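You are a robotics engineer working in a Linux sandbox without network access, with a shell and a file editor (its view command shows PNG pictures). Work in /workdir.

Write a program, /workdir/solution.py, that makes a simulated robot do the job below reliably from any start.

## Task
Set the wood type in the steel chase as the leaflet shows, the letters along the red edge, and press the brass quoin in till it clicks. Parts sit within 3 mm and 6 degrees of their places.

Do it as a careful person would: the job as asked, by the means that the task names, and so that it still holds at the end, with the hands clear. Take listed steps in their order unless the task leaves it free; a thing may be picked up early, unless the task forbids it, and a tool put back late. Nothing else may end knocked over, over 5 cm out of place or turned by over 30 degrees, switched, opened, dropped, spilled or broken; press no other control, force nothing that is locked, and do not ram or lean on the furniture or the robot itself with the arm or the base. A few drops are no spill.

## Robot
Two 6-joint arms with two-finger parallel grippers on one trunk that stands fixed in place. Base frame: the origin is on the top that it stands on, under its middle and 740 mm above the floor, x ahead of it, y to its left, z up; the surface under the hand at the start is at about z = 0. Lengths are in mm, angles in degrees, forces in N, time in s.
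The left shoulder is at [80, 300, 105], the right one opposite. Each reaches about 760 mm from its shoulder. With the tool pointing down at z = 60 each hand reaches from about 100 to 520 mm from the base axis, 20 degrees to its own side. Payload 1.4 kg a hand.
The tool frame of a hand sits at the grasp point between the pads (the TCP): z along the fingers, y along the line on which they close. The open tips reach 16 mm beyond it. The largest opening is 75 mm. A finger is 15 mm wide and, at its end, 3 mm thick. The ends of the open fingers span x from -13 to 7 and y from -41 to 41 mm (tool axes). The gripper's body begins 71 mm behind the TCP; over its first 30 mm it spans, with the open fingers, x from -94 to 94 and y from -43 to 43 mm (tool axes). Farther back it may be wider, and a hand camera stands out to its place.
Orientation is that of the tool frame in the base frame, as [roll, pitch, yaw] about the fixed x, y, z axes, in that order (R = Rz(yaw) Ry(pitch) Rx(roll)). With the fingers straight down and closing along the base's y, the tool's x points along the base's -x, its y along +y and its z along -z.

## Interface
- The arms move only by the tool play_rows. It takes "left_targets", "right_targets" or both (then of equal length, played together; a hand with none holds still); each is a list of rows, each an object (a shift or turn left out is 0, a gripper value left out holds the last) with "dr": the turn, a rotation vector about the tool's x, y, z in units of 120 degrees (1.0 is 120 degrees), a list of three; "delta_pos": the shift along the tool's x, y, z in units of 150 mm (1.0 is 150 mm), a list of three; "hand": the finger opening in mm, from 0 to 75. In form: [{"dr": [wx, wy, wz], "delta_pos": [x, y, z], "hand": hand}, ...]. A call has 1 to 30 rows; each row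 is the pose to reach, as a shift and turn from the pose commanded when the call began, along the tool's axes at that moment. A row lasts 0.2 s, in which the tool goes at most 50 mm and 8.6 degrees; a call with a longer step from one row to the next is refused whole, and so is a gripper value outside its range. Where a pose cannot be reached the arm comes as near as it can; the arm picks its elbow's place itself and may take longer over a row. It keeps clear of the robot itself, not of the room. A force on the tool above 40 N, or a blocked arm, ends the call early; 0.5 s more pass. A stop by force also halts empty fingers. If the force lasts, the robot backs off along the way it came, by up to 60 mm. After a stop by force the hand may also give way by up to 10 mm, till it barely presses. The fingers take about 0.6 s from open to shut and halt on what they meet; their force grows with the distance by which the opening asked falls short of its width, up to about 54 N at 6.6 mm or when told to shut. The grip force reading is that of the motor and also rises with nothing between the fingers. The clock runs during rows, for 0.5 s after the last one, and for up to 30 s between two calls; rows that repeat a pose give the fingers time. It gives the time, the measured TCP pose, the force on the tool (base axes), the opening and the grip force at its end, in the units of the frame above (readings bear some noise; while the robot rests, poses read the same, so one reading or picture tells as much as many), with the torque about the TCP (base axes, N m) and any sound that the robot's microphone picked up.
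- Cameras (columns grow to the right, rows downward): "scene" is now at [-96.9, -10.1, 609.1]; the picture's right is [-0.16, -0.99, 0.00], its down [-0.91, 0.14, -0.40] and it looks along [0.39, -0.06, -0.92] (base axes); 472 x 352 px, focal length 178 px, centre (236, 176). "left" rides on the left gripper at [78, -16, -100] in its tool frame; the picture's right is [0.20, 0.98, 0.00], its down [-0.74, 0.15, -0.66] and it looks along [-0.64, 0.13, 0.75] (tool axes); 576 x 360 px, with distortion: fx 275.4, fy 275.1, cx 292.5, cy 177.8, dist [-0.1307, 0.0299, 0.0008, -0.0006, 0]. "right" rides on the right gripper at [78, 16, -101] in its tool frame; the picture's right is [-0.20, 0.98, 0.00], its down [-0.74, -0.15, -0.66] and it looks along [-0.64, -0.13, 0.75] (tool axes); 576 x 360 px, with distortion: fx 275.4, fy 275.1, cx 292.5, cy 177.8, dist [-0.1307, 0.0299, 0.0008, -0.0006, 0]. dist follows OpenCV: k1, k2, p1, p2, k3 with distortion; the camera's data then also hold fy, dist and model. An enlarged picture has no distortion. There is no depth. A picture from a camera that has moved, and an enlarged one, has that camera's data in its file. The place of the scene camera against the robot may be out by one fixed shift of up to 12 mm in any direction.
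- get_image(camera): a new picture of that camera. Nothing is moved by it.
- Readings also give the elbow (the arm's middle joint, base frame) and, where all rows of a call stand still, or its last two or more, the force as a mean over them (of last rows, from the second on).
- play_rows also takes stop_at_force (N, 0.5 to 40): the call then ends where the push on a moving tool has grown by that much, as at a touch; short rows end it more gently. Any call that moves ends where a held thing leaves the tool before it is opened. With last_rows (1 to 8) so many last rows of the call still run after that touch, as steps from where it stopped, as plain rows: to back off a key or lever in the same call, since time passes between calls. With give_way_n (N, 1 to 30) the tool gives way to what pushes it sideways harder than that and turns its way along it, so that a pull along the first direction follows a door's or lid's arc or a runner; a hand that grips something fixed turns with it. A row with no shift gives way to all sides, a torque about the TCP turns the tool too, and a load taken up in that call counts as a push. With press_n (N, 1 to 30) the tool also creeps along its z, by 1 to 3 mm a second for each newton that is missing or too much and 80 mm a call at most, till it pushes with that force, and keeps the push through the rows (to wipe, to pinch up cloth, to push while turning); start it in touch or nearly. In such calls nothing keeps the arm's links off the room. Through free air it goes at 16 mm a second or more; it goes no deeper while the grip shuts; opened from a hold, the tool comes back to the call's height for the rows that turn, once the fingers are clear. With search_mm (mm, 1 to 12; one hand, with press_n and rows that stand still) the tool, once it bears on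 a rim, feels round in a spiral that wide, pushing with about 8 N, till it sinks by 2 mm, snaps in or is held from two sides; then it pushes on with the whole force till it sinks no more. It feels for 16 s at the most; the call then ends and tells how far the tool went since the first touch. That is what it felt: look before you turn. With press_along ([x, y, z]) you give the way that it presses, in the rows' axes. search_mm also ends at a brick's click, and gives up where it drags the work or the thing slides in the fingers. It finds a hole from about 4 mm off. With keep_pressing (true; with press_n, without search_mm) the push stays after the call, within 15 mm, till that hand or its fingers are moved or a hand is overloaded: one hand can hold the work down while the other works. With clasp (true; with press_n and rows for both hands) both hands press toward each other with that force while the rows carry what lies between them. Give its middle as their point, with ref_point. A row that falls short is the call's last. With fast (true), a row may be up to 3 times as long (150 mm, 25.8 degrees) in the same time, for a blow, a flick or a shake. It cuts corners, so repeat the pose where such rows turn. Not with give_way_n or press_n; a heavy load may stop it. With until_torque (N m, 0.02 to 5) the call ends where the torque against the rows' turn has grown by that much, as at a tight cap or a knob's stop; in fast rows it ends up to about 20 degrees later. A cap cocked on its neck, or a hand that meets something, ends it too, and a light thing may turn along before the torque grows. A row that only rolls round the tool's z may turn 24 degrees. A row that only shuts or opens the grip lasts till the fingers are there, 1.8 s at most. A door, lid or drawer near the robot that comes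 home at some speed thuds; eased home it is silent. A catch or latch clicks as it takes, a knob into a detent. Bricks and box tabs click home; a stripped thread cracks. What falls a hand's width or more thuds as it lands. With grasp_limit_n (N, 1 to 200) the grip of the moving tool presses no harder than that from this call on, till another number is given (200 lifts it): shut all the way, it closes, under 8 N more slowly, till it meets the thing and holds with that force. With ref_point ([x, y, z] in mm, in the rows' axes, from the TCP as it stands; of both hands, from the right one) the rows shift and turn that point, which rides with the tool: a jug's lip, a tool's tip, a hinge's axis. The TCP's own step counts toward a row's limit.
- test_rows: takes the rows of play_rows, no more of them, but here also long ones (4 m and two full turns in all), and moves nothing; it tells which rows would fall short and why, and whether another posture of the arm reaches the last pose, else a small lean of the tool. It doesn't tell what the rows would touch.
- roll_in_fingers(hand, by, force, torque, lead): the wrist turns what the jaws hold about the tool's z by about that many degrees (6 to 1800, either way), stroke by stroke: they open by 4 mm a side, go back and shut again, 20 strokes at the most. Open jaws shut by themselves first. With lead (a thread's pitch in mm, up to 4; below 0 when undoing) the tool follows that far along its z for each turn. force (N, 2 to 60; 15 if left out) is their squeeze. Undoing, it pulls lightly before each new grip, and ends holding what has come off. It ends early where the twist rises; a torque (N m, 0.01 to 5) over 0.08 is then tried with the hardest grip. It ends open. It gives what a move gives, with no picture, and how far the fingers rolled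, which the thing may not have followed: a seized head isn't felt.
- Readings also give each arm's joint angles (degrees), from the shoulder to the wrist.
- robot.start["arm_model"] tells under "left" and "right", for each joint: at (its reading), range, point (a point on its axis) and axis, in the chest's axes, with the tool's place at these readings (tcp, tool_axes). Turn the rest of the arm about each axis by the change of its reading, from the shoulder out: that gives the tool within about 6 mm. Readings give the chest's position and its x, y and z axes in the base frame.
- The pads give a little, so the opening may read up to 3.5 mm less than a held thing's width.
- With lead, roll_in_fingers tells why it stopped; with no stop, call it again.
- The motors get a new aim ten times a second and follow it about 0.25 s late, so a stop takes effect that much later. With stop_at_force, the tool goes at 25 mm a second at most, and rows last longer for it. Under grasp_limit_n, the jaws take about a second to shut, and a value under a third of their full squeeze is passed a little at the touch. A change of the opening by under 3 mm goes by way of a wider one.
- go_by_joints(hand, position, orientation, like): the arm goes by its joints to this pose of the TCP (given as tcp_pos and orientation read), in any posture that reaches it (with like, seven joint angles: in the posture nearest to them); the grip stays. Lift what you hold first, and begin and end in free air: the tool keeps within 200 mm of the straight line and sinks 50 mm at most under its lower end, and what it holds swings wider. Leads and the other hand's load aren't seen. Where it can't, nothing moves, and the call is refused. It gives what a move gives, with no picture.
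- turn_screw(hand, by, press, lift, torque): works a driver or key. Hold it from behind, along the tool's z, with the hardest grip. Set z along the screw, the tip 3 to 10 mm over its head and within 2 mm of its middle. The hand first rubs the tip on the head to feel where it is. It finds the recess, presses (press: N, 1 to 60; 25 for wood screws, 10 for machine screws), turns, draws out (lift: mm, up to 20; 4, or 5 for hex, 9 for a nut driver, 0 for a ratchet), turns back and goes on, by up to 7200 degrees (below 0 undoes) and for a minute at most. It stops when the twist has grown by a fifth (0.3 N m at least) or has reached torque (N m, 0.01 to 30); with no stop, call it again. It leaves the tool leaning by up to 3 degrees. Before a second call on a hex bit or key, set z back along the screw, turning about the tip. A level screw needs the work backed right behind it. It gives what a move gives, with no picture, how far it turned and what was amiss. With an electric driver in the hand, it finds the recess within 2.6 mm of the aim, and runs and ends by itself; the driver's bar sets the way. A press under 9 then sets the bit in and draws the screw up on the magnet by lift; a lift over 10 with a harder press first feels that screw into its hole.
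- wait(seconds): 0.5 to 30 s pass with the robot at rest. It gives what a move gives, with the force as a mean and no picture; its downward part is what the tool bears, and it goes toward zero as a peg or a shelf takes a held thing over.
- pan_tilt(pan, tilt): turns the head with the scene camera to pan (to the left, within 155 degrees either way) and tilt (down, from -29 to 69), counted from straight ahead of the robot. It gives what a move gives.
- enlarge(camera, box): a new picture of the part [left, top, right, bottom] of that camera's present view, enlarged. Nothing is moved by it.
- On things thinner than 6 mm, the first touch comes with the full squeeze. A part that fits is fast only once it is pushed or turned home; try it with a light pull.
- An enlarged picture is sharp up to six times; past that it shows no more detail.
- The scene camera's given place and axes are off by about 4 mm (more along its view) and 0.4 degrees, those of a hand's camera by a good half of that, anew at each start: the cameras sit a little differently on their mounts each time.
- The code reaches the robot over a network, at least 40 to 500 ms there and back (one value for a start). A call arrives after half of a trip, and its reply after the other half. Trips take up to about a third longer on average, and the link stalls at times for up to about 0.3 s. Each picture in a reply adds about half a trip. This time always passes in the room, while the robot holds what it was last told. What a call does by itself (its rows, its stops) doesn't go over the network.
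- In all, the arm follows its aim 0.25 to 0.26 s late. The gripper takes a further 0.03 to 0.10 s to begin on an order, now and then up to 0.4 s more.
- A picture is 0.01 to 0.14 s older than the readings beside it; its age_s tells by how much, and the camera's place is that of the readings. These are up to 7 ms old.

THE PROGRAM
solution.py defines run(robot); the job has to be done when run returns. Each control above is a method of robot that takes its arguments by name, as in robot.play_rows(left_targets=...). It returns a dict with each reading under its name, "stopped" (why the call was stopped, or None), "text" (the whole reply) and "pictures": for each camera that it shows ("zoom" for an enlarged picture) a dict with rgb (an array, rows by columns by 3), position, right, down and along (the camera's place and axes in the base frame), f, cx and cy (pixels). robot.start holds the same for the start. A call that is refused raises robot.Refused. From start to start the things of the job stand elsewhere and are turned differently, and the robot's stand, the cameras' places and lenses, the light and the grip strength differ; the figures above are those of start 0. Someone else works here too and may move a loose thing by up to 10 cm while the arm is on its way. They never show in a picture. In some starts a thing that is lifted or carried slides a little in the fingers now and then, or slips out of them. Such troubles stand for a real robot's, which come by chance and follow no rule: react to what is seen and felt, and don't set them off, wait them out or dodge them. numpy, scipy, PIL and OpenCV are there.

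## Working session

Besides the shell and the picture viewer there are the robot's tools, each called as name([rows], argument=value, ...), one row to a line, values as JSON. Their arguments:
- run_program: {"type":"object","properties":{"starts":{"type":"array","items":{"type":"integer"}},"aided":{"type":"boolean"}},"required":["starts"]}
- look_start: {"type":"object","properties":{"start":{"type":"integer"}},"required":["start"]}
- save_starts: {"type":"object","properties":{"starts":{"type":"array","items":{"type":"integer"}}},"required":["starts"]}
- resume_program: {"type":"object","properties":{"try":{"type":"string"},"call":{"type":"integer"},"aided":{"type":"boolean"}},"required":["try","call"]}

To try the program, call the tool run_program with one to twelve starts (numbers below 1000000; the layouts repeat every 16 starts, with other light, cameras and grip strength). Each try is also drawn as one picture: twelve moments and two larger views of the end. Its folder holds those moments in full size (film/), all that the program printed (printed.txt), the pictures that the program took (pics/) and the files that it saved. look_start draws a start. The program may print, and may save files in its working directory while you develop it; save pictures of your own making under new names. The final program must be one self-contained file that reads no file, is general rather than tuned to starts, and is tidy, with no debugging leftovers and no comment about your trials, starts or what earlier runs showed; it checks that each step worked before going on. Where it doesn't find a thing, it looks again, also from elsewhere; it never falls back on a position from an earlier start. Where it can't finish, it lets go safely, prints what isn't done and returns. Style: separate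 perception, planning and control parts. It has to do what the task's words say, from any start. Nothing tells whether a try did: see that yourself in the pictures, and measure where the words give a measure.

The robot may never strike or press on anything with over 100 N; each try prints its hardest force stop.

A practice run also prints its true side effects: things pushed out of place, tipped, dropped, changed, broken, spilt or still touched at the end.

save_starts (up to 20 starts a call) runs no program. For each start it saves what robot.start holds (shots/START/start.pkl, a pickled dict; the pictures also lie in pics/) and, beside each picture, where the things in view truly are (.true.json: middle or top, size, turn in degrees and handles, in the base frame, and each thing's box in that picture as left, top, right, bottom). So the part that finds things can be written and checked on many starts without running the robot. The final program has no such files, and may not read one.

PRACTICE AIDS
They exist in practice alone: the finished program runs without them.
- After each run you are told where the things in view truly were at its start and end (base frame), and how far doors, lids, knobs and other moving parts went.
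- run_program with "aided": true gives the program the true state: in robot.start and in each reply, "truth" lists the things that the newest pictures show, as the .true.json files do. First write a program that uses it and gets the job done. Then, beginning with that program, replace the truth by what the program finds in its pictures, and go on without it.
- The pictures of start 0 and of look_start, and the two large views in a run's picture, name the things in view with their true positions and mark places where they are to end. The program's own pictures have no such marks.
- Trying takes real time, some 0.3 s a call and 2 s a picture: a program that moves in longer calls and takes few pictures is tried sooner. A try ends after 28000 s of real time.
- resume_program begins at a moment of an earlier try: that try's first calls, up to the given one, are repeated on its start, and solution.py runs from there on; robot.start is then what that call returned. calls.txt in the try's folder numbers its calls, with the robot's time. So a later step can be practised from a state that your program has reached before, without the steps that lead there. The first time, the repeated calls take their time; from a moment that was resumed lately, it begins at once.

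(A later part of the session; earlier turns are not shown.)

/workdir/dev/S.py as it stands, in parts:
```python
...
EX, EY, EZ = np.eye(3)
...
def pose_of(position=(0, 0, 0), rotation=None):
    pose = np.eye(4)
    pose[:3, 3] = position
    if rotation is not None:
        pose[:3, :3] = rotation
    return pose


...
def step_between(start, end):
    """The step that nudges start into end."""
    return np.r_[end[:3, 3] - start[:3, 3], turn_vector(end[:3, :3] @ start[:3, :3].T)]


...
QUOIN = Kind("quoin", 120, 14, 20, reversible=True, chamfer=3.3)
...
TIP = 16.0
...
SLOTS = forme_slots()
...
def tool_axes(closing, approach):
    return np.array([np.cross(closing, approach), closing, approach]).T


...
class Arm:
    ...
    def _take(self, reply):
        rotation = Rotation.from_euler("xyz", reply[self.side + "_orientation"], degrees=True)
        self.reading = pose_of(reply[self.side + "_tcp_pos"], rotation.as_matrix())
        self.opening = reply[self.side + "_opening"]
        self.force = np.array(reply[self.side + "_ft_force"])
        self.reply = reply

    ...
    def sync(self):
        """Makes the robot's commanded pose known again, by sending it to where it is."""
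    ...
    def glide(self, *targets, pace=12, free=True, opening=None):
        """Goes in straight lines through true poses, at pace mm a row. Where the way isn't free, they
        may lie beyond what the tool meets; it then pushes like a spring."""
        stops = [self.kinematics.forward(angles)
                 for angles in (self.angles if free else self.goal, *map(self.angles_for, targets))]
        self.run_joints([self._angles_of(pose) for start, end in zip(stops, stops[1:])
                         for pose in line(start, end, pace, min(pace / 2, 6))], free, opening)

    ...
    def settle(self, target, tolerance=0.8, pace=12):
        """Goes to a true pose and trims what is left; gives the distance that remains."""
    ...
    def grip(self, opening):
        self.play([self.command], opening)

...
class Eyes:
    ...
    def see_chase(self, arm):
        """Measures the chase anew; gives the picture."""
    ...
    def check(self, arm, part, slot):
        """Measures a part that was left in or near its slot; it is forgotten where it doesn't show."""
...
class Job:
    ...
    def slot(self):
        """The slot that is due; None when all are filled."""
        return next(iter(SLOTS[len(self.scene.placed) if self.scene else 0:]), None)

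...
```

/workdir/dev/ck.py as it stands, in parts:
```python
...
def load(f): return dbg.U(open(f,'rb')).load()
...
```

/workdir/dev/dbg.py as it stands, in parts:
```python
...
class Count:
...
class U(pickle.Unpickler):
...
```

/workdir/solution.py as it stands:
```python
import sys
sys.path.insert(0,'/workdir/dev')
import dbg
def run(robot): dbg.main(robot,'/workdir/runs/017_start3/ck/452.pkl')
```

View /workdir/pics/leaf.png

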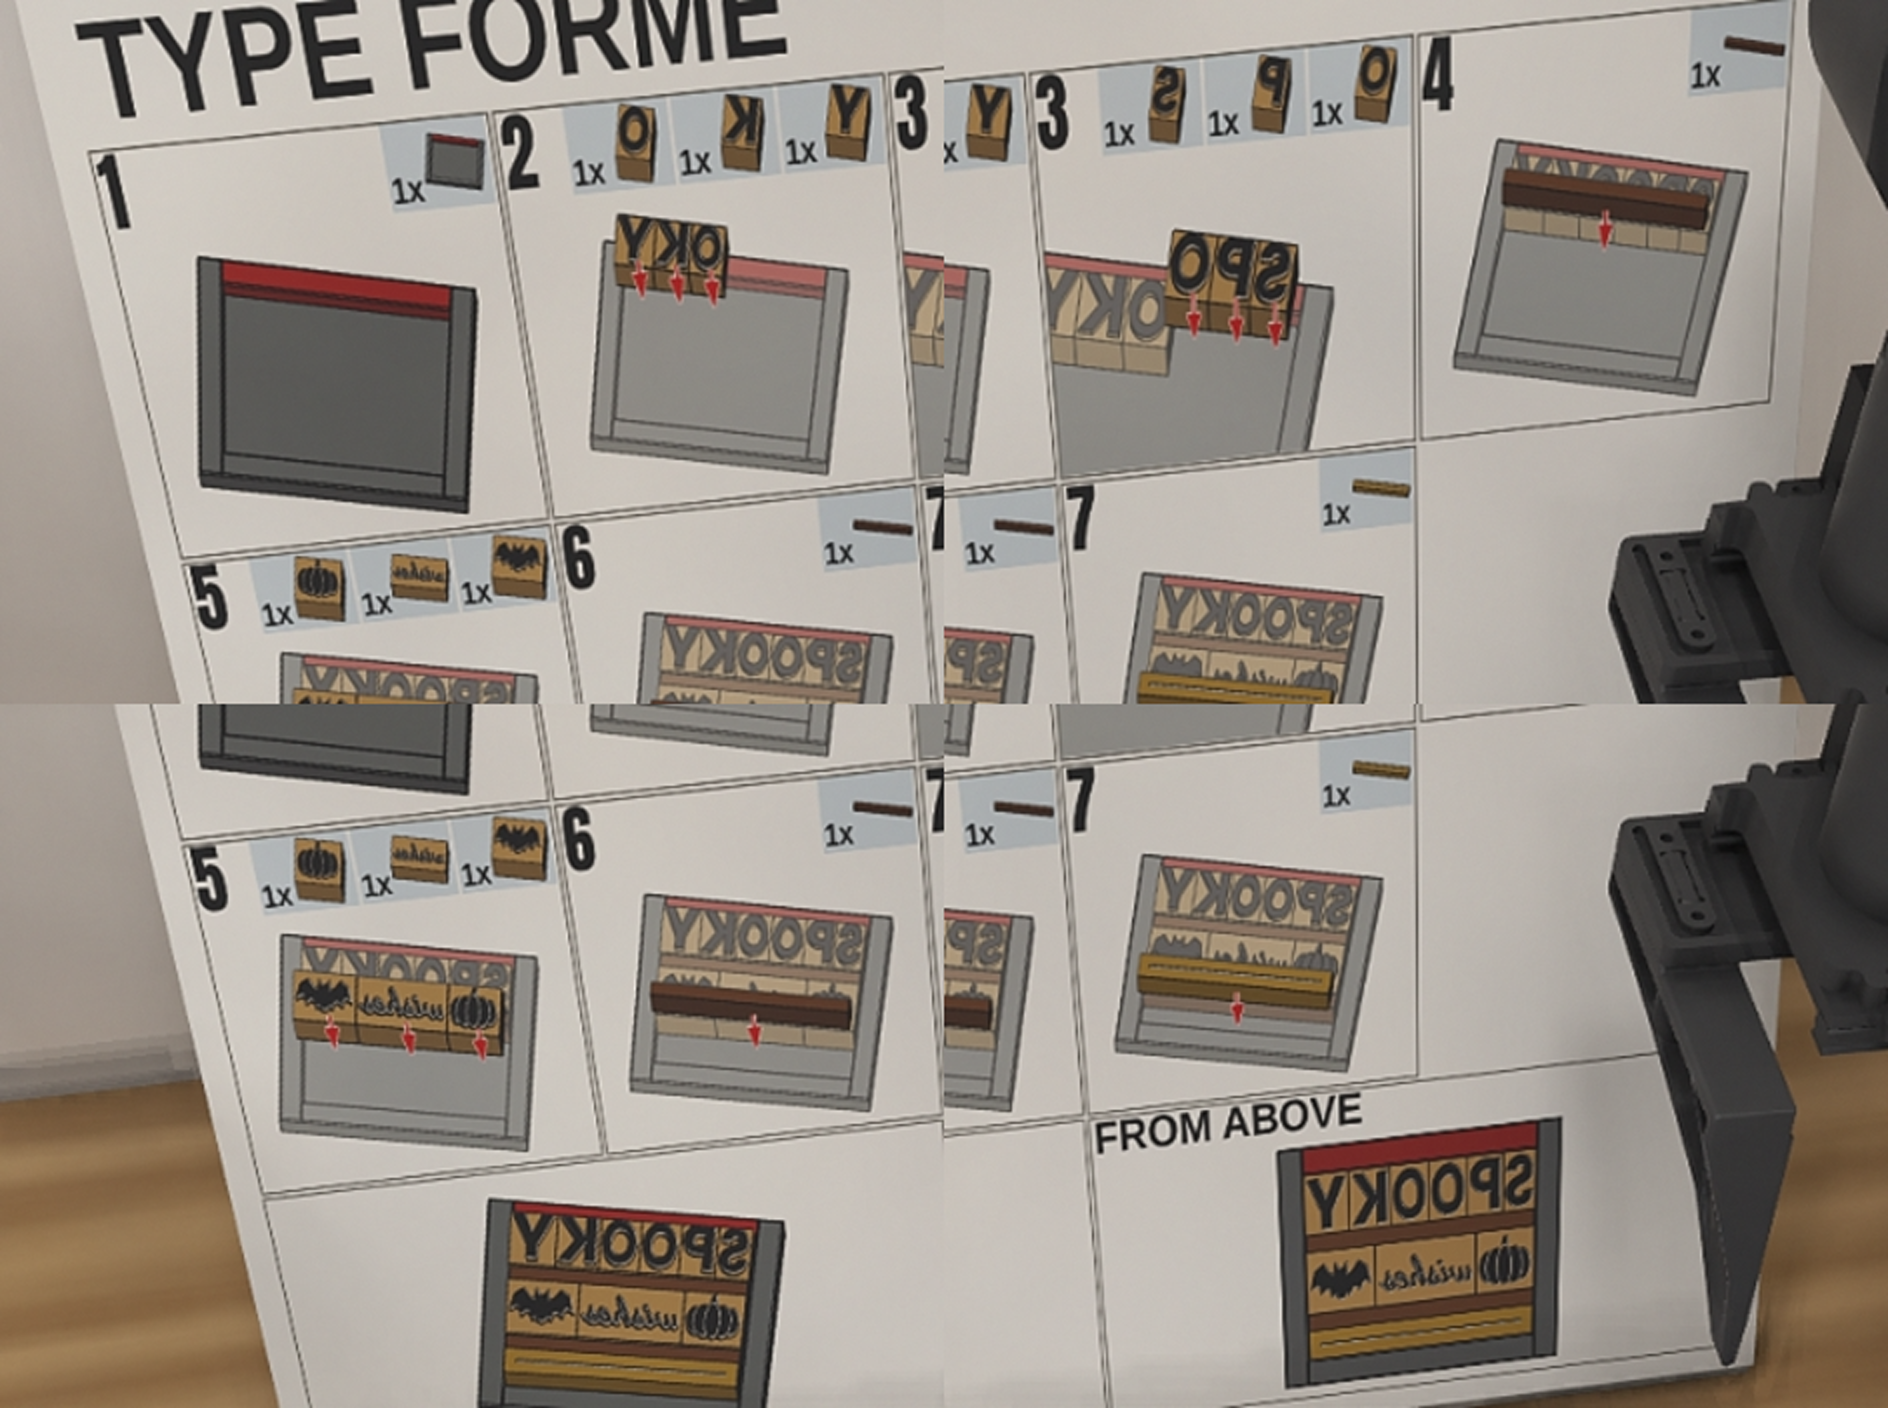

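```bash
cd /workdir; cat src/p0_geometry.py src/p1_things.py | cut -c1-200
```

```text
# ======================================================================================
# Geometry: poses are 4 x 4 matrices, lengths mm, angles degrees
# ======================================================================================

EX, EY, EZ = np.eye(3)
BALL = np.array([np.divide(way, norm(way)) for way in itertools.product((-1, 0, 1), repeat=3) if any(way)])
HALF_TURN = np.diag([-1.0, -1, 1, 1])


def pose_of(position=(0, 0, 0), rotation=None):
    pose = np.eye(4)
    pose[:3, 3] = position
    if rotation is not None:
        pose[:3, :3] = rotation
    return pose


def turn(vector):
    """Rotation matrix of a rotation vector in degrees."""
    return cv2.Rodrigues(np.radians(np.asarray(vector, float)))[0]


def turn_vector(rotation):
    return Rotation.from_matrix(rotation).as_rotvec(degrees=True)


def inverse(pose):
    return pose_of(-pose[:3, :3].T @ pose[:3, 3], pose[:3, :3].T)


def apply(pose, points):
    return np.asarray(points, float) @ pose[:3, :3].T + pose[:3, 3]


def shifted(pose, shift):
    return pose_of(pose[:3, 3] + shift, pose[:3, :3])


def nudged(pose, step):
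    """The pose shifted by step[:3] and turned about its own origin by step[3:], in outer axes."""
    return pose_of(pose[:3, 3] + step[:3], turn(step[3:]) @ pose[:3, :3])


def step_between(start, end):
    """The step that nudges start into end."""
    return np.r_[end[:3, 3] - start[:3, 3], turn_vector(end[:3, :3] @ start[:3, :3].T)]


def gap_between(start, end):
    """Distance and angle between two poses."""
    step = step_between(start, end)
    return norm(step[:3]), norm(step[3:])


def line(start, end, distance, angle):
    """Poses from start (left out) to end, at most that distance and angle apart."""
    step = step_between(start, end)
    count = math.ceil(max(norm(step[:3]) / distance, norm(step[3:]) / angle, 1))
    return [nudged(start, step * k / count) for k in range(1, count)] + [end]


def unit(vectors):
    return vectors / np.maximum(norm(vectors, axis=-1, keepdims=True), 1e-9)


def angle_about(axis, start, end):
    """The turn about axis that brings start closest to end."""
    (a, b, c), (d, e, f), (g, h, i) = axis, start, end
    sine = a * (e * i - f * h) + b * (f * g - d * i) + c * (d * h - e * g)
    return math.degrees(math.atan2(sine, start @ end - (axis @ start) * (axis @ end)))


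def turn_onto(start, end):
    """The least rotation that takes the direction start to the direction end."""
    axis = unit(np.cross(start, end))
    return turn(axis * angle_about(axis, start, end))


def upright(heading):
    """The tool's axes with the fingers down and its x at that heading."""
    return turn(EZ * heading) @ np.diag([1.0, -1, -1])


def raster(*ticks):
    return np.array(list(itertools.product(*ticks)), float)


def box_corners(low, high):
    return raster(*zip(low, high))


def spread(sizes):
    """Information matrix of independent errors of these sizes."""
    return np.diag(1 / np.square(np.asarray(sizes, float)))
# ======================================================================================
# The things of the job
# ======================================================================================
# A thing's own frame has its origin under its middle. As it lies in the finished forme,
# x points to the robot's right, y to the red edge and z up.

GRID = 10.0                         # pitch of the lines on the mat
MAT_SIZE, MAT_TOP = np.array([300.0, 800.0]), 6.0
TABLE = (-20, -750), (500, 750)     # the area in which things are looked for
LEAFLET_GAP, LEAFLET_SLOPE = 18, 2.8    # the leaflet stands behind the mat and leans back
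STAND = [((-60, -55, 0), (62, 55, 60)), ((-60, -35, 0), (42, 35, 700)),     # the camera's pole
         ((20, 195, 0), (100, 405, 4)), ((20, -405, 0), (100, -195, 4))]    # the arms' base plates
OPENING = np.array([121.0, 89.0])   # the inside of the chase
WALL, FLOOR = 12.0, 3.0             # heights of its bars and of its floor
RELIEF = 3.0                        # how far a glyph stands out of its block

# Outlines of the glyphs as seen on the blocks, in tenths of a mm
GLYPHS = {
    "O": "83,0 79,38 68,70 50,96 27,112 0,118 -27,112 -50,96 -68,70 -79,38 -83,0 -79,-38 -68,-70 -50,-96 "
         "-27,-112 0,-118 27,-112 50,-96 68,-70 79,-38 / 45,0 43,25 37,44 28,59 16,68 0,71 -16,68 -28,59 "
         "-37,44 -43,25 -45,0 -43,-25 -37,-44 -28,-59 -16,-68 0,-71 16,-68 28,-59 37,-44 43,-25",
    "bat": "-156,-21 -156,-27 -132,-13 -122,-15 -113,-22 -102,-54 -80,-36 -63,-40 -58,-45 -46,-74 -31,-64 "
           "-17,-82 -5,-89 5,-89 12,-86 29,-66 33,-66 46,-74 58,-45 75,-36 80,-36 102,-54 112,-24 127,-13 "
           "156,-26 138,54 95,85 89,81 60,43 37,27 34,30 35,49 30,85 9,56 -9,56 -29,86 -35,48 -34,30 -36,28 "
           "-55,39 -89,83 -95,85 -138,54",
    "S": "-4,118 -26,113 -36,108 -49,96 -61,71 -62,56 -60,53 -22,52 -19,54 -15,66 -8,73 8,76 14,74 23,64 24,46"
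         " 16,34 -28,13 -49,-2 -60,-16 -64,-26 -67,-54 -62,-78 -55,-91 -41,-106 -21,-116 9,-118 34,-110 54,-93"
         " 66,-68 67,-53 65,-51 26,-50 21,-64 10,-75 -1,-76 -11,-75 -20,-68 -23,-60 -23,-46 -21,-41 -7,-28 "
         "31,-11 55,8 66,31 67,62 59,88 43,106 18,117",
    "Y": "94,118 44,117 4,27 0,23 -10,38 -45,116 -95,115 -25,-37 -23,-112 -21,-117 24,-116 24,-45 26,-36 "
         "96,115",
    "pumpkin": "-93,50 -107,43 -119,29 -130,2 -133,-25 -131,-45 -118,-78 -104,-92 -87,-97 -85,-94 -96,-66 -101,-31 "
               "-97,14 -85,45 -86,50 / 86,51 85,46 97,18 102,-20 99,-62 86,-95 92,-98 107,-91 124,-69 132,-43 "
               "133,-11 126,17 115,36 104,46 / -53,63 -68,54 -84,33 -93,1 -95,-24 -91,-59 -80,-88 -60,-106 -43,-110 "
               "-31,-105 -29,-100 -41,-54 -42,-6 -38,24 -28,56 -37,62 / 45,64 37,62 29,56 37,28 42,-6 41,-61 31,-105"
               " 42,-110 52,-110 63,-105 73,-95 85,-72 92,-41 93,-7 85,27 74,48 62,59 / -3,69 -20,54 -29,33 -34,8 "
               "-36,-35 -31,-72 -23,-95 -10,-111 -5,-114 4,-114 16,-104 22,-93 33,-55 36,-27 33,15 26,40 14,61 5,68 "
               "/ -7,114 -14,88 -14,78 14,78 15,87 10,112 7,115",
    "word": "-174,-54 -180,-66 -191,-68 -194,-65 -179,-53 / 58,-51 58,-60 52,-67 46,-69 39,-65 42,-60 / -192,-22 "
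            "-181,-36 -181,-40 -190,-50 -197,-52 -199,-50 -199,-37 -196,-25 / 39,-21 44,-23 53,-38 46,-48 36,-52 "
            "34,-50 34,-35 / -147,-7 -142,-5 -135,-9 -127,-17 -118,-33 -123,-34 -136,-25 -145,-16 / 66,36 65,26 "
            "71,20 82,19 87,23 87,30 81,37 69,38 / -52,40 -47,36 -44,25 -50,31 / -243,-38 -229,-57 -216,-63 "
            "-204,-76 -194,-80 -173,-78 -159,-63 -143,-74 -128,-79 -107,-77 -93,-63 -73,-74 -59,-73 -53,-69 "
            "-50,-63 -50,-51 -55,-34 -55,-26 -52,-23 -46,-24 -39,-32 -20,-72 -14,-77 -9,-77 -5,-73 2,-57 16,-63 "
            "27,-75 40,-80 60,-77 73,-63 91,-73 103,-75 115,-70 122,-56 133,-57 142,-53 146,-48 149,-48 171,-73 "
            "179,-77 190,-77 196,-71 201,-60 216,-73 227,-76 239,-68 243,-55 236,-22 225,-7 217,-8 215,-11 "
            "226,-47 225,-59 219,-61 211,-53 195,-27 190,-12 181,-8 176,-15 181,-41 181,-60 177,-62 158,-39 "
            "150,-22 148,-8 143,-1 135,0 130,-6 135,-26 135,-41 131,-47 125,-47 117,-38 112,-23 101,-5 94,1 88,2 "
            "83,-2 83,-6 103,-48 103,-59 98,-63 92,-63 80,-54 69,-36 55,-25 41,-3 39,8 34,13 27,11 26,-6 17,-31 "
            "15,-49 11,-51 5,-47 -4,-33 -17,8 -38,52 -53,73 -63,79 -69,76 -72,68 -66,39 -47,5 -27,-15 -23,-28 "
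            "-25,-30 -34,-18 -49,-6 -61,-5 -68,-8 -74,-16 -76,-27 -67,-57 -70,-63 -77,-62 -92,-47 -102,-26 "
            "-119,-6 -133,3 -144,6 -153,5 -160,0 -160,-19 -145,-37 -130,-45 -116,-48 -112,-52 -113,-62 -119,-67 "
            "-133,-67 -147,-59 -158,-48 -163,-37 -171,-32 -187,-13 -193,5 -200,13 -206,10 -206,-4 -216,-35 "
            "-217,-51 -223,-52 -238,-36",
    "K": "-84,116 -10,1 -88,-116 -33,-116 28,-28 36,-22 39,-42 41,-116 86,-117 88,-115 87,116 50,117 41,115 "
         "39,35 36,21 15,46 -33,116",
    "P": "-17,69 -8,73 18,73 26,70 28,16 25,13 -4,11 -13,13 -22,20 -28,34 -28,51 -25,60 / -34,112 -47,105 "
         "-59,94 -73,65 -75,33 -73,19 -66,2 -50,-17 -33,-27 -15,-32 24,-34 28,-38 31,-116 71,-117 74,-115 "
         "75,-76 74,115 72,117 -10,117",
}


@dataclass
class Edges:
    """Points along the edges of a thing."""
    points: np.ndarray
    tangents: np.ndarray    # on a glyph, the ink lies to their left
    faces: np.ndarray       # normals of the two faces that meet there
    inked: np.ndarray       # whether they belong to the glyph

    @staticmethod
    def of_line(start, end, faces, inked, spacing):
        count = max(round(norm(end - start) / spacing), 1)
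        points = start + np.outer((np.arange(count) + 0.5) / count, end - start)
        return Edges(points, np.tile(unit(end - start), (count, 1)), np.tile(faces, (count, 1, 1)),
                     np.full(count, inked))

    @staticmethod
    def of_box(low, high, spacing):
        lines = []
        for start, end in itertools.combinations(box_corners(low, high), 2):
            if np.count_nonzero(start != end) == 1:
                faces = np.diag(np.where(start == low, -1.0, 1.0))[start == end]
                lines.append(Edges.of_line(start, end, faces, False, spacing))
        return Edges.joined(lines)

    @staticmethod
    def joined(pieces):
        return Edges(*(np.concatenate(column) for column in zip(*(vars(piece).values() for piece in pieces))))

    def only(self, chosen):
        return Edges(*(column[chosen] for column in vars(self).values()))

    def at(self, pose):
        return Edges(apply(pose, self.points), self.tangents @ pose[:3, :3].T, self.faces @ pose[:3, :3].T, self.inked)

    def facing(self, eye):
        """How squarely each of the two faces is turned to the eye."""
        return (self.faces * unit(eye - self.points)[:, None]).sum(2)


class Kind:
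    """A kind of thing: a box, which may bear a glyph."""

    def __init__(self, name, width, depth, height, reversible=False, chamfer=0.0):
        self.name, self.width, self.depth, self.body = name, width, depth, height
        self.reversible = reversible        # the same after half a turn
        self.chamfer = chamfer              # the height at which its upright sides begin
        self.outlines = [np.array([pair.split(",") for pair in outline.split()], float) / 10
                         for outline in GLYPHS[name].split("/")] if name in GLYPHS else []
        self.is_block = bool(self.outlines)
        self.height = height + RELIEF * self.is_block
        self.low = np.array([-width / 2, -depth / 2, 0])
        self.high = np.array([width / 2, depth / 2, self.height])
        self.middle = EZ * height / 2
        self.solids = [(self.low, np.r_[self.high[:2], height])]

    def ink(self, points):
        """Which points of the face (x, y) lie on the glyph."""
        within = [[cv2.pointPolygonTest(outline.astype(np.float32), (x, y), False) > 0 for x, y in points.tolist()]
                  for outline in self.outlines]
        return np.sum(within, 0) % 2 == 1

    @cached_property
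    def edges(self):
        pieces = [Edges.of_box(self.low + EZ * self.chamfer, np.r_[self.high[:2], self.body], 2.5)]
        for outline in self.outlines:
            corners = np.c_[outline, np.full(len(outline), self.height)]
            line = Edges.joined([Edges.of_line(start, end, [EZ, EZ], True, 1.8)
                                 for start, end in zip(corners, np.roll(corners, -1, 0))])
            if self.ink((line.points + 0.15 * np.cross(EZ, line.tangents))[:, :2]).mean() < 0.5:
                line.tangents = -line.tangents
            pieces.append(line)
        return Edges.joined(pieces)

    @cached_property
    def face(self):
        """A raster of points over the glyph's plane, and how much of each is ink."""
        x, y = np.meshgrid(*(np.arange(-half + 0.5, half, 0.25) for half in self.high[:2]))
        ink = self.ink(np.c_[x.ravel(), y.ravel()]).reshape(x.shape).astype(np.float32)
        points = np.dstack([x, y, np.full(x.shape, self.height)])
        return points[::2, ::2], cv2.GaussianBlur(ink, (0, 0), 1.2)[::2, ::2]


class Chase(Kind):
    """The steel frame; only the rims of its top face are sharp enough to go by."""

    def __init__(self, width, depth):
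        super().__init__("chase", width, depth, WALL)
        (left, near, _), (right, far, _), (x, y) = self.low, self.high, OPENING / 2
        self.solids = [(np.array([a, b, 0]), np.array([c, d, WALL])) for a, b, c, d in (
            (left, near, -x, far), (x, near, right, far), (left, near, right, -y), (left, y, right, far))]
        self.solids.append((self.low, np.array([right, far, FLOOR])))

    @cached_property
    def edges(self):
        height = WALL - 1.2     # below their bevels
        rims = Edges.joined([Edges.of_box(np.r_[-half, 0], np.r_[half, height], 4)
                             for half in (self.high[:2], OPENING / 2 + 0.4)])
        return rims.only(rims.points[:, 2] == height)


CHASE = Chase(147, 115)
Y, K, P, S = (Kind(name, width, 28, 20) for name, width in (("Y", 23), ("K", 21.5), ("P", 18.5), ("S", 17)))
O = Kind("O", 20, 28, 20, reversible=True)
BAT, WORD, PUMPKIN = (Kind(name, width, 30, 20) for name, width in (("bat", 36), ("word", 53), ("pumpkin", 31)))
STRIP = Kind("strip", 120, 8, 18, reversible=True)
QUOIN = Kind("quoin", 120, 14, 20, reversible=True, chamfer=3.3)

# The leaflet's forme, row by row from the red edge and from left to right
FORME = [[Y, K, O, O, P, S], [STRIP], [BAT, WORD, PUMPKIN], [STRIP], [QUOIN]]
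PARTS = list(itertools.chain(*FORME))

# The hand, in tool axes. A finger's cross-sections: z, how far back it reaches along x, its thickness
TIP = 16.0
FINGER = [(TIP, -5.5, 3.3), (-6, -27, 7.3), (-46, -62, 24), (-72, -62, 24)]
FINGER_FRONT = 6.8
APEX = np.array([5.5, 1.75, 15.3])      # the point of a closed finger, as its camera sees it
HAND_BODY = box_corners([-94, -52, -110], [12, 52, -68])


def hand_hulls(opening):
    """Convex pieces that make up the hand."""
    sections = [box_corners([back, opening / 2, z], [FINGER_FRONT, opening / 2 + thick, z]) for z, back, thick in FINGER]
    pieces = [np.vstack(sections[:2]), np.vstack(sections[1:])]
    return [piece * [1, side, 1] for piece in pieces for side in (1, -1)] + [HAND_BODY]
```

```bash
cd /workdir; cat src/p6_plans.py
```

```text
# ======================================================================================
# Planning: where the arms may go, and how each part gets to its place
# ======================================================================================

CARRY = 46          # height of a carried part's underside over the table
HOVER = 45          # how far back from a grasp the hand stops to look
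STEEPEST = 38       # the most that the hand leans near the table
SET_TIPS = 12       # height of the fingertips on a part that is to be set: they clear the chase


@dataclass
class Slot:
    """A place in the forme; its pose is in the chase's frame."""
    kind: Kind
    row: int
    pose: np.ndarray
    ends_row: bool

    def offset(self, part, chase):
        """The step from the slot to a part, in the chase's axes."""
        pose = inverse(chase.pose) @ part.pose
        return step_between(self.pose, pose @ HALF_TURN if self.kind.reversible and pose[0, 0] < 0 else pose)

    def lag(self, part, chase):
        """How far a part has yet to be pushed toward the red edge; None unless it stands ready for that."""
        x, y, z, *lean, yaw = self.offset(part, chase)
        level = z < 12 and norm(lean) < 9 if self.kind is QUOIN else z < 2.5 and norm(lean) < 4.5
        if level and -2.5 < x < (2.5 if self.ends_row else 6) and -16 < y < 3 and abs(yaw) < 9:
            return self.kind.width / 2 * math.radians(max(abs(yaw) - 0.7, 0)) - y
        return None


def forme_slots():
    slots, far = [], OPENING[1] / 2
    for index, row in enumerate(FORME):
        left = -OPENING[0] / 2
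        for count, kind in enumerate(row, 1):
            slots.append(Slot(kind, index, pose_of([left + kind.width / 2, far - kind.depth / 2, FLOOR]), count == len(row)))
            left += kind.width
        far -= row[0].depth
    return slots


SLOTS = forme_slots()


@dataclass
class Grasp:
    """A hold on a part: the tool's pose in the part's frame, and the width between the fingers."""
    arm: "Arm"
    pose: np.ndarray
    width: float
    opening: float = 0.0    # of the fingers on their way in and out
    cost: float = 0.0


@dataclass
class Move:
    """A grasp, and where the part is put down for another one; None where it goes into the chase."""
    grasp: Grasp
    rest: np.ndarray
    cost: float


@lru_cache
def hand_points(opening):
    """Points all over the fingers, the hand's body and its camera."""
    points = [raster(np.linspace(-98, -4, 9), np.linspace(-35, 35, 7), [-76, -100, -125]),
              raster(np.linspace(10, 88, 7), np.linspace(-22, 22, 3), [-92, -112])]
    levels, backs, thicks = np.array(FINGER[::-1]).T
    for z in np.r_[np.arange(TIP, -20, -4), -28, -37, -46, -60]:
        back, thick = np.interp(z, levels, backs), np.interp(z, levels, thicks)
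        xs = np.linspace(back, FINGER_FRONT, round((FINGER_FRONT - back) / 6) + 1)
        points.append(raster(xs, np.outer([1, -1], [opening / 2, opening / 2 + thick]).ravel(), [z]))
    return np.vstack(points)


def lean_of(tool):
    return math.degrees(math.acos(np.clip(-tool[2, 2], -1, 1)))


def backed(tool, distance):
    return shifted(tool, -distance * tool[:3, 2])


def hover_over(tool):
    return shifted(backed(tool, HOVER / 2), EZ * HOVER / 2)


class Space:
    """A map of how high things stand, widened by margins."""

    LOW, SHAPE, CELL = np.array([-300, -900]), (600, 900), 2.0
    MARGINS = (2, 6, 12)

    def __init__(self, scene, postures, without=None):
        """postures are the joint angles at which each arm stands while the other one moves."""
        self.idle = {arm: other.kinematics.balls(angles) for arm in postures
                     for other, angles in postures.items() if other is not arm}
        heights = np.zeros(self.SHAPE, np.float32)
        solids = [scene.mat.corners]
        solids += [apply(thing.pose, box_corners(*solid)) for thing in scene.around(without) for solid in thing.kind.solids]
        solids += [box_corners(*solid) for solid in STAND]
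        for points in sorted(solids, key=lambda points: points[:, 2].max()):
            cells = np.round(16 * (points[:, 1::-1] - self.LOW[::-1]) / self.CELL).astype(np.int32)
            cv2.fillConvexPoly(heights, cv2.convexHull(cells), points[:, 2].max(), shift=4)
        x = self.LOW[0] + self.CELL * np.arange(self.SHAPE[0])
        heights = np.maximum(heights, np.float32((x - scene.leaflet_foot) * LEAFLET_SLOPE)[:, None])
        self.maps = [cv2.dilate(heights, cv2.getStructuringElement(cv2.MORPH_ELLIPSE, (margin + 1,) * 2)) + min(margin, 7)
                     for margin in self.MARGINS]

    def _cells(self, points):
        cells = np.clip(np.round((points[:, :2] - self.LOW) / self.CELL), 0, np.subtract(self.SHAPE, 1))
        return tuple(cells.astype(int).T)

    def heights(self, points):
        return self.maps[0][self._cells(points)]

    def margin(self, points):
        """The widest of the margins that all these points keep; 0 for none."""
        cells = self._cells(points)
        return max((margin for margin, heights in zip(self.MARGINS, self.maps) if (points[:, 2] > heights[cells]).all()), default=0)

    def has_room(self, kind, rest):
        """Whether a part can be put down on the mat at this pose."""
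        return self.margin(apply(rest, kind.edges.points) + 8 * EZ) >= 6

    def pose_cost(self, arm, tool, opening, carried=None):
        """How awkward a pose of the tool is; infinite where it can't be taken."""
        if arm.kinematics.room(arm.kinematics.solve(tool)) < -8:
            return math.inf
        hand = hand_points(round(opening))
        if carried is not None:
            hand = np.vstack([hand, carried])
        margin = self.margin(apply(tool, hand))
        if not margin:
            return math.inf
        angles = arm.solve(tool)
        room = arm.kinematics.room(angles)
        if room < 3:
            return math.inf
        to_base = arm.kinematics.base_gap(angles, apply(arm.kinematics.forward(angles), hand))
        balls = arm.kinematics.balls(angles)
        links = apply(tool @ inverse(arm.kinematics.forward(angles)), balls[balls[:, 4] > 0, :3])
        skin = (links[:, None] + BALL * balls[balls[:, 4] > 0, 3, None, None]).reshape(-1, 3)
        others = self.idle[arm]
        to_other = (norm(balls[:, None, :3] - others[:, :3], axis=2) - balls[:, None, 3] - others[:, 3]).min()
        if to_base < 1 or to_other < 10 or not self.margin(skin):
            return math.inf
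        reach = norm(tool[:2, 3] - arm.kinematics.points[0, :2])
        return (3 / margin + 6 / room + 20 / (to_base + 3) + (lean_of(tool) / 40) ** 2 + (max(reach - 400, 0) / 110) ** 2)

    def route(self, arm, target, opening, carried=None):
        """Joint angles along a free way to a pose: straight, over the top, or drawn in to the base."""
        start, end = arm.angles, arm.angles_for(target)
        ends = arm.pose, target
        base = arm.kinematics.points[0]

        def drawn_in(tool, height):
            heading = unit((tool[:3, 3] - base) * [1, 1, 0])
            upright = turn_onto(tool[:3, 2], -EZ) @ tool[:3, :3]
            return pose_of(base * [1, 1, 0] + 270 * heading + height * EZ, upright)

        detours = [[], *([shifted(tool, EZ * rise) for tool in ends] for rise in (25, 60)),
                   [drawn_in(ends[0], 110)], [drawn_in(ends[1], 110)], [drawn_in(tool, 110) for tool in ends],
                   [shifted(ends[0], EZ * 40), *(drawn_in(tool, 150) for tool in ends), shifted(ends[1], EZ * 40)]]
        for limit in (2.5, math.inf):
            for detour in detours:
                stops = [start, *map(arm.solve, detour), end]
                if any(arm.kinematics.room(angles) < 1 for angles in stops[1:-1]):
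                    continue
                path = [angles for a, b in zip(stops, stops[1:]) for angles in arm.kinematics.sweep(a, b)]
                costs = [self.pose_cost(arm, arm.pose_at(angles), opening if row > 2 else max(opening, arm.opening), carried)
                         for row, angles in enumerate(path)]
                if max(costs[1:], default=0) < min(limit + max(costs[0], costs[-1]), math.inf):
                    return path
        raise Trouble(f"the {arm.side} arm has no free way")


def tool_axes(closing, approach):
    return np.array([np.cross(closing, approach), closing, approach]).T


def setting_grasps(arm, kind):
    """The holds by which an arm sets a part: across its depth, with the fingers clear of its left neighbour."""
    facing = -arm.outward
    if kind.is_block:
        offset = max((13.5 if facing > 0 else 8) - kind.width / 2, 0)
    else:
        offset = 10 * facing        # so that the hand's camera sees one end
    pose = pose_of([offset, 0, SET_TIPS + 3 * (kind is QUOIN) + TIP], tool_axes(-EY * facing, -EZ))
    poses = [pose, HALF_TURN @ pose] if kind.reversible else [pose]
    return [Grasp(arm, pose, kind.depth) for pose in poses]


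def setting_costs(space, chase, arms, slot):
    """How awkward a slot is for each arm that reaches it."""
    tools = {arm: shifted(chase.pose @ slot.pose @ setting_grasps(arm, slot.kind)[0].pose, EZ * 45) for arm in arms}
    costs = {arm: 1.5 * space.pose_cost(arm, tool, slot.kind.depth) for arm, tool in tools.items()}
    return {arm: cost for arm, cost in costs.items() if cost < math.inf}


def moving_grasps(arm, part, thorough):
    """Holds across either of a part's level sides, with the hand upright or leaning. They are at its
    middle; the thorough ones also higher up, and toward the ends of a long part."""
    kind = part.kind
    upward = np.abs(part.pose[2, :3]).argmax()
    down = -np.eye(3)[upward] * np.sign(part.pose[2, upward])
    sizes = kind.high - kind.low
    leans = (0, -20, 20, -STEEPEST, STEEPEST) + (-50, 50) * thorough
    rises = (0, 0.2 * sizes[upward])[:1 + thorough]
    offsets = (0,) if kind.is_block else (10, 35, -35)[:1 + 2 * thorough]
    for axis, sign, lean, rise, offset in itertools.product(range(3), (1, -1), leans, rises, offsets):
        if axis != upward and sizes[axis] < 60:
            closing = sign * np.eye(3)[axis]
            approach = turn(closing * lean) @ down
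            tips = EZ * (kind.height if axis == 2 else kind.body) / 2 - approach * (1 + abs(lean) / 15)
            tips = tips - rise * down + offset * np.cross(closing, down)
            yield Grasp(arm, pose_of(tips - TIP * approach, tool_axes(closing, approach)), sizes[axis],
                        cost=1.5 * (rise > 0) + 1.5 * (abs(offset) > 10))


def can_set(arm, kind, grasp):
    """Whether a hold, as it has turned out, is near enough to one for setting."""
    steps = [step_between(planned.pose, grasp) for planned in setting_grasps(arm, kind)]
    return any(abs(x) < (4 if kind.is_block else 15) and -3.5 < z < 5 and norm(swing) < 12 for x, _, z, *swing in steps)


def put_down_pose(kind, rest, grasp, ground):
    """How a part is held as it is let go to fall into a pose of rest; None where it wouldn't."""
    tool = rest @ grasp
    excess = lean_of(tool) - STEEPEST
    if excess > 18:
        return None
    if excess > 0:
        rest = nudged(rest, np.r_[0, 0, 0, unit(np.cross(tool[:3, 2], -EZ)) * excess])
    return ground.rested(kind, rest)


class Planner:
    """Finds the fewest moves that bring a part to its slot or, with no slot, out of the way."""

    def __init__(self, scene, postures, part, slot, barred=()):
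        self.scene, self.arms, self.part, self.kind, self.slot = scene, list(postures), part, part.kind, slot
        self.space, self.barred = Space(scene, postures, part), barred
        self.setters = setting_costs(self.space, scene.chase, self.arms, slot) if slot else {}
        self.onward = {}

    def priced(self, grasp, pose):
        """The grasp with its opening, and the cost added that it has for a part at this pose."""
        tool, best = pose @ grasp.pose, replace(grasp, cost=math.inf)
        if lean_of(tool) > STEEPEST + 8 or any(arm is grasp.arm and np.less(gap_between(tool, failed), (8, 8)).all()
                                               for arm, failed in self.barred):
            return best
        for room, penalty in ((12, 0), (6, 1)):
            opening = grasp.width + room
            if best.cost > penalty + 1.5:
                cost = self.space.pose_cost(grasp.arm, tool, opening) + penalty
                if cost < best.cost:
                    best = replace(grasp, opening=opening, cost=cost)
        if best.cost < math.inf:
            best.cost += grasp.cost + 0.3 * self.space.pose_cost(grasp.arm, hover_over(tool), best.opening)
        return best

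    def direct(self, pose):
        moves = [Move(grasp, None, grasp.cost + cost) for arm, cost in self.setters.items()
                 for grasp in (self.priced(grasp, pose) for grasp in setting_grasps(arm, self.kind))]
        return min(moves, key=lambda move: move.cost, default=Move(None, None, math.inf))

    @cached_property
    def spots(self):
        """Free places on the mat, the handy ones first."""
        cells = apply(self.scene.mat.pose, raster(range(-110, 111, 20), range(-360, 361, 20), [0]))
        radius = norm(self.kind.high[:2])
        free = np.min([thing.distance(cells + 8 * EZ) for thing in self.scene.around(self.part)], 0)
        free = np.minimum(free, self.scene.mat.inset(cells) + 15) - radius
        merit = np.minimum(free, 55) - 0.12 * norm(cells - self.scene.chase.middle, axis=1) - 0.05 * norm(cells - self.part.middle, axis=1)
        spots = []
        for index in np.argsort(-merit):
            if free[index] > (12 if self.kind.is_block else -35) and all(norm(cells[index] - spot) > 55 for spot in spots):
                spots.append(cells[index])
        return spots[:14]

    def rests(self, upright):
        """Poses of rest at the free places."""
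        sides = [np.eye(3)] + ([] if upright else [turn(90 * axis) for axis in (EX, -EX, EY, -EY)[:4 if self.kind.is_block else 2]])
        for spot, side, yaw in itertools.product(self.spots, sides, range(0, 360, 30)):
            rotation = turn(EZ * yaw) @ side
            lowest = (rotation[2] * np.array([self.kind.low, self.kind.high])).min(0).sum()
            yield pose_of(spot - rotation @ self.kind.middle * [1, 1, 0] - EZ * lowest, rotation)

    def relay(self, grasps, relays, patience):
        """The cheapest putting down from one of these grasps, as the first of so many.
        patience is the number of rests that are still tried once one will do."""
        best, tried = Move(None, None, math.inf), 0
        for index, rest in enumerate(self.rests(relays == 1) if grasps else ()):
            tried += best.cost < math.inf
            if tried > patience:
                break
            fitting = [grasp for grasp in grasps if lean_of(rest @ grasp.pose) < STEEPEST + 18]
            if not fitting or not self.space.has_room(self.kind, rest):
                continue
            for grasp in fitting:
                if grasp.cost + self.onward.get((index, relays), 0) + 0.5 > best.cost:
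                    break
                down = self.priced(grasp, put_down_pose(self.kind, rest, grasp.pose, self.scene.ground))
                if down.cost < best.cost:
                    if (index, relays) not in self.onward:
                        self.onward[index, relays] = self.best(rest, relays - 1).cost if self.slot else 0
                    cost = down.cost + self.onward[index, relays]
                    if cost < best.cost:
                        best = Move(replace(grasp, opening=min(grasp.opening, down.opening)), rest, cost)
        return best

    def best(self, pose, relays):
        """The cheapest first move of those that set the part after so many puttings down."""
        if not relays:
            return self.direct(pose)
        first = pose is self.part.pose
        grasps = [self.priced(grasp, pose) for arm in self.arms
                  for grasp in moving_grasps(arm, Thing(self.kind, pose), first)]
        grasps = sorted((grasp for grasp in grasps if grasp.cost < math.inf), key=lambda grasp: grasp.cost)
        return self.relay(grasps[:30], relays, 60 if first and relays == 1 else 0)

    def next_move(self):
        """The move to make next; None where there is none."""
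        best = Move(None, None, math.inf)
        for relays in range(4 if self.setters else 0 if self.slot else 3):
            if best.cost > 5 * relays + 2 and (relays < 2 or best.cost == math.inf):
                move = self.best(self.part.pose, relays)
                move.cost += 3 * relays
                best = min(best, move, key=lambda move: move.cost)
        return best if best.cost < math.inf else None

    def next_rest(self, grasp):
        """Where to put down the part that is held so; None where there is no place."""
        moves = (self.relay([grasp], relays, 60 if relays == 1 else 0) for relays in (1, 2, 3))
        return next((move for move in moves if move.cost < math.inf), None)


def blockers(scene, part):
    """The loose parts that may be in the way of a hand at this one, nearest first."""
    others = sorted((other for other in scene.loose if other is not part), key=lambda other: other.distance(part.middle))
    return [other for other in others[:3] if other.distance(part.middle) < 130]


def clear_spots(scene, arm):
    """Bare places on the mat in easy reach of an arm, the best first."""
    cells = apply(scene.mat.pose, raster(range(-100, 101, 20), range(-340, 341, 20), [0]))
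    free = np.min([scene.mat.inset(cells)] + [thing.distance(cells) for thing in scene.things], 0)
    reach = norm((cells - arm.kinematics.points[0])[:, :2], axis=1)
    merit = np.minimum(free, 90) - 0.2 * np.abs(reach - 320) - 0.1 * norm(cells - scene.mat.pose[:3, 3], axis=1)
    return cells[np.argsort(-merit)][:72:12]


def viewpoints(space, arms, spot):
    """Arms and tool poses from which a hand's camera looks down on a spot, the handiest first."""
    found = []
    for arm, heading, lean in itertools.product(arms, range(0, 360, 45), (-20, 0, 20)):
        rotation = upright(heading) @ turn(EY * lean)
        tool = pose_of(spot - rotation @ (arm.mount[:3, 3] + [-85, 0, 225]), rotation)
        found.append((space.pose_cost(arm, tool, 75), arm, tool))
    return [(arm, tool) for cost, arm, tool in sorted(found, key=lambda each: each[0]) if cost < math.inf]
```

```bash
cd /workdir; cat > dev/exp_click.py <<'E'
import dbg, S, os, numpy as np, traceback
from S import *
def main(robot,ck):
    robot=dbg.Count(robot); job=dbg.U(open(ck,'rb')).load(); robot.n=int(os.path.basename(ck)[:-4]); robot.job=job
    try: go(robot,job)
    except Exception: print(traceback.format_exc()[-1500:])
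def extra(r):
    return [l for l in r['text'].split('\n') if not l.startswith(('left_','right_','chest','head','time_s','left joints','right joints'))]
def go(robot,job):
    h=job.hands; arm=job.arms[0]; slot=SLOTS[-1]; sc=job.scene
    def at(up,x=0,y=0): return sc.chase.pose @ slot.pose @ pose_of(EZ*(QUOIN.height+up+TIP)+EX*x+EY*y, tool_axes(EY*arm.outward,-EZ))
    for x,forces in ((0,(8,15,30)),(-45,(15,30)),(45,(15,30)),(0,(30,))):
        h.go(arm,at(35,x),0); job.eyes.see_chase(arm)
        arm.settle(at(3,x))
        for n in forces:
            r=robot.play_rows(left_targets=[{'delta_pos':[0,0,0]}]*20,press_n=n); arm._take(r)
            print(x,n,step_between(at(0,x),arm.pose).round(1),arm.force,extra(r))
        arm.sync(); arm.glide(at(10,x),at(35,x),pace=6)
    arm.grip(75)
    w=job.eyes.see_chase(arm)
    part=sc.loose[0]
    job.eyes.check(arm,part,slot)
E
printf "import sys\nsys.path.insert(0,'/workdir/dev')\nimport exp_click\ndef run(robot): exp_click.main(robot,'/workdir/runs/017_start3/ck/478.pkl')\n" > solution.py
```

```text
(no output)
```

resume_program(try="runs/017_start3", call=478)

```text
start 3: the program ran to its end; ended at 773 s after 43 calls; force stops 0; side effects: none; picture: runs/019_start3/film.png
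truly, at the start (base frame, mm): letter y block middle [292.0, -177.0, 18.0], turned -9.0 degrees; letter k block middle [211.0, 257.0, 18.0], turned 167.0 degrees; letter o block middle [382.0, -312.0, 18.0], turned -150.0 degrees; letter o block middle [367.0, 46.0, 18.0], turned 156.0 degrees; letter p block middle [296.0, 404.0, 15.0], turned 152.0 degrees; letter s block middle [386.0, -193.0, 18.0], turned -127.0 degrees; bat block middle [442.0, -229.0, 18.0], turned -83.0 degrees; word block middle [252.0, 172.0, 18.0], turned 63.0 degrees; pumpkin block middle [147.0, -1.0, 15.0], turned -41.0 degrees; spacing strip middle [403.0, 197.0, 15.0], turned 2.0 degrees; spacing strip middle [142.0, -193.0, 12.0], turned -67.0 degrees; spring quoin middle [234.0, 330.0, 16.0], turned 16.0 degrees; type project board middle [315.0, -5.0, 3.0], turned -90.0 degrees; steel chase middle [265.0, -5.0, 12.0], turned -90.0 degrees; type leaflet middle [582.0, 1.0, 133.0], turned -89.0 degrees
truly, at the end (base frame, mm): letter y block middle [297.0, 44.0, 21.0], turned -90.0 degrees; letter k block middle [297.0, 22.0, 21.0], turned -90.0 degrees; letter o block middle [297.0, -19.0, 21.0], turned -90.0 degrees; letter o block middle [297.0, 1.0, 21.0], turned 90.0 degrees; letter p block middle [297.0, -38.0, 21.0], turned -90.0 degrees; letter s block middle [296.0, -56.0, 21.0], turned -90.0 degrees; bat block middle [260.0, 38.0, 21.0], turned -90.0 degrees; word block middle [260.0, -7.0, 21.0], turned -90.0 degrees; pumpkin block middle [260.0, -50.0, 21.0], turned -90.0 degrees; spacing strip middle [241.0, -5.0, 18.0], turned -90.0 degrees; spacing strip middle [279.0, -5.0, 18.0], turned -90.0 degrees; spring quoin middle [229.0, -5.0, 19.0], turned -90.0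 degrees; steel chase middle [266.0, -5.0, 12.0], turned -90.0 degrees; type project board middle [315.0, -5.0, 3.0], turned -90.0 degrees; type leaflet middle [582.0, 1.0, 133.0], turned -89.0 degrees
0 8 [ 1.3 -4.3 -1.4 -1.  -0.5 -0.3] [ 1.6 -1.9  8.9] ['heard: snap']
0 15 [ 0.7 -4.  -2.3 -1.9 -0.9 -0.4] [ 0.1 -0.2 14.1] []
0 30 [ 0.  -2.6 -5.8 -1.8 -2.  -0.3] [-3.3  0.6 29.1] []
-45 15 [ 0.2 -0.9 -1.5 -0.1 -0.1  0.1] [-0.5 -1.5 14.6] []
-45 30 [-0.7  1.  -4.7 -0.1 -1.4 -0. ] [-2.2 -0.5 29.4] []
45 15 [-0.  -3.2 -2.4 -1.9 -0.9  0.1] [ 0.6 -1.6 14.8] []
45 30 [-1.1 -2.3 -6.  -2.6 -2.   0. ] [-3.2  2.  29.5] []
0 30 [-1.1  2.1 -5.1 -0.9 -0.9  0.1] [-2.  -0.6 28.3] []
```

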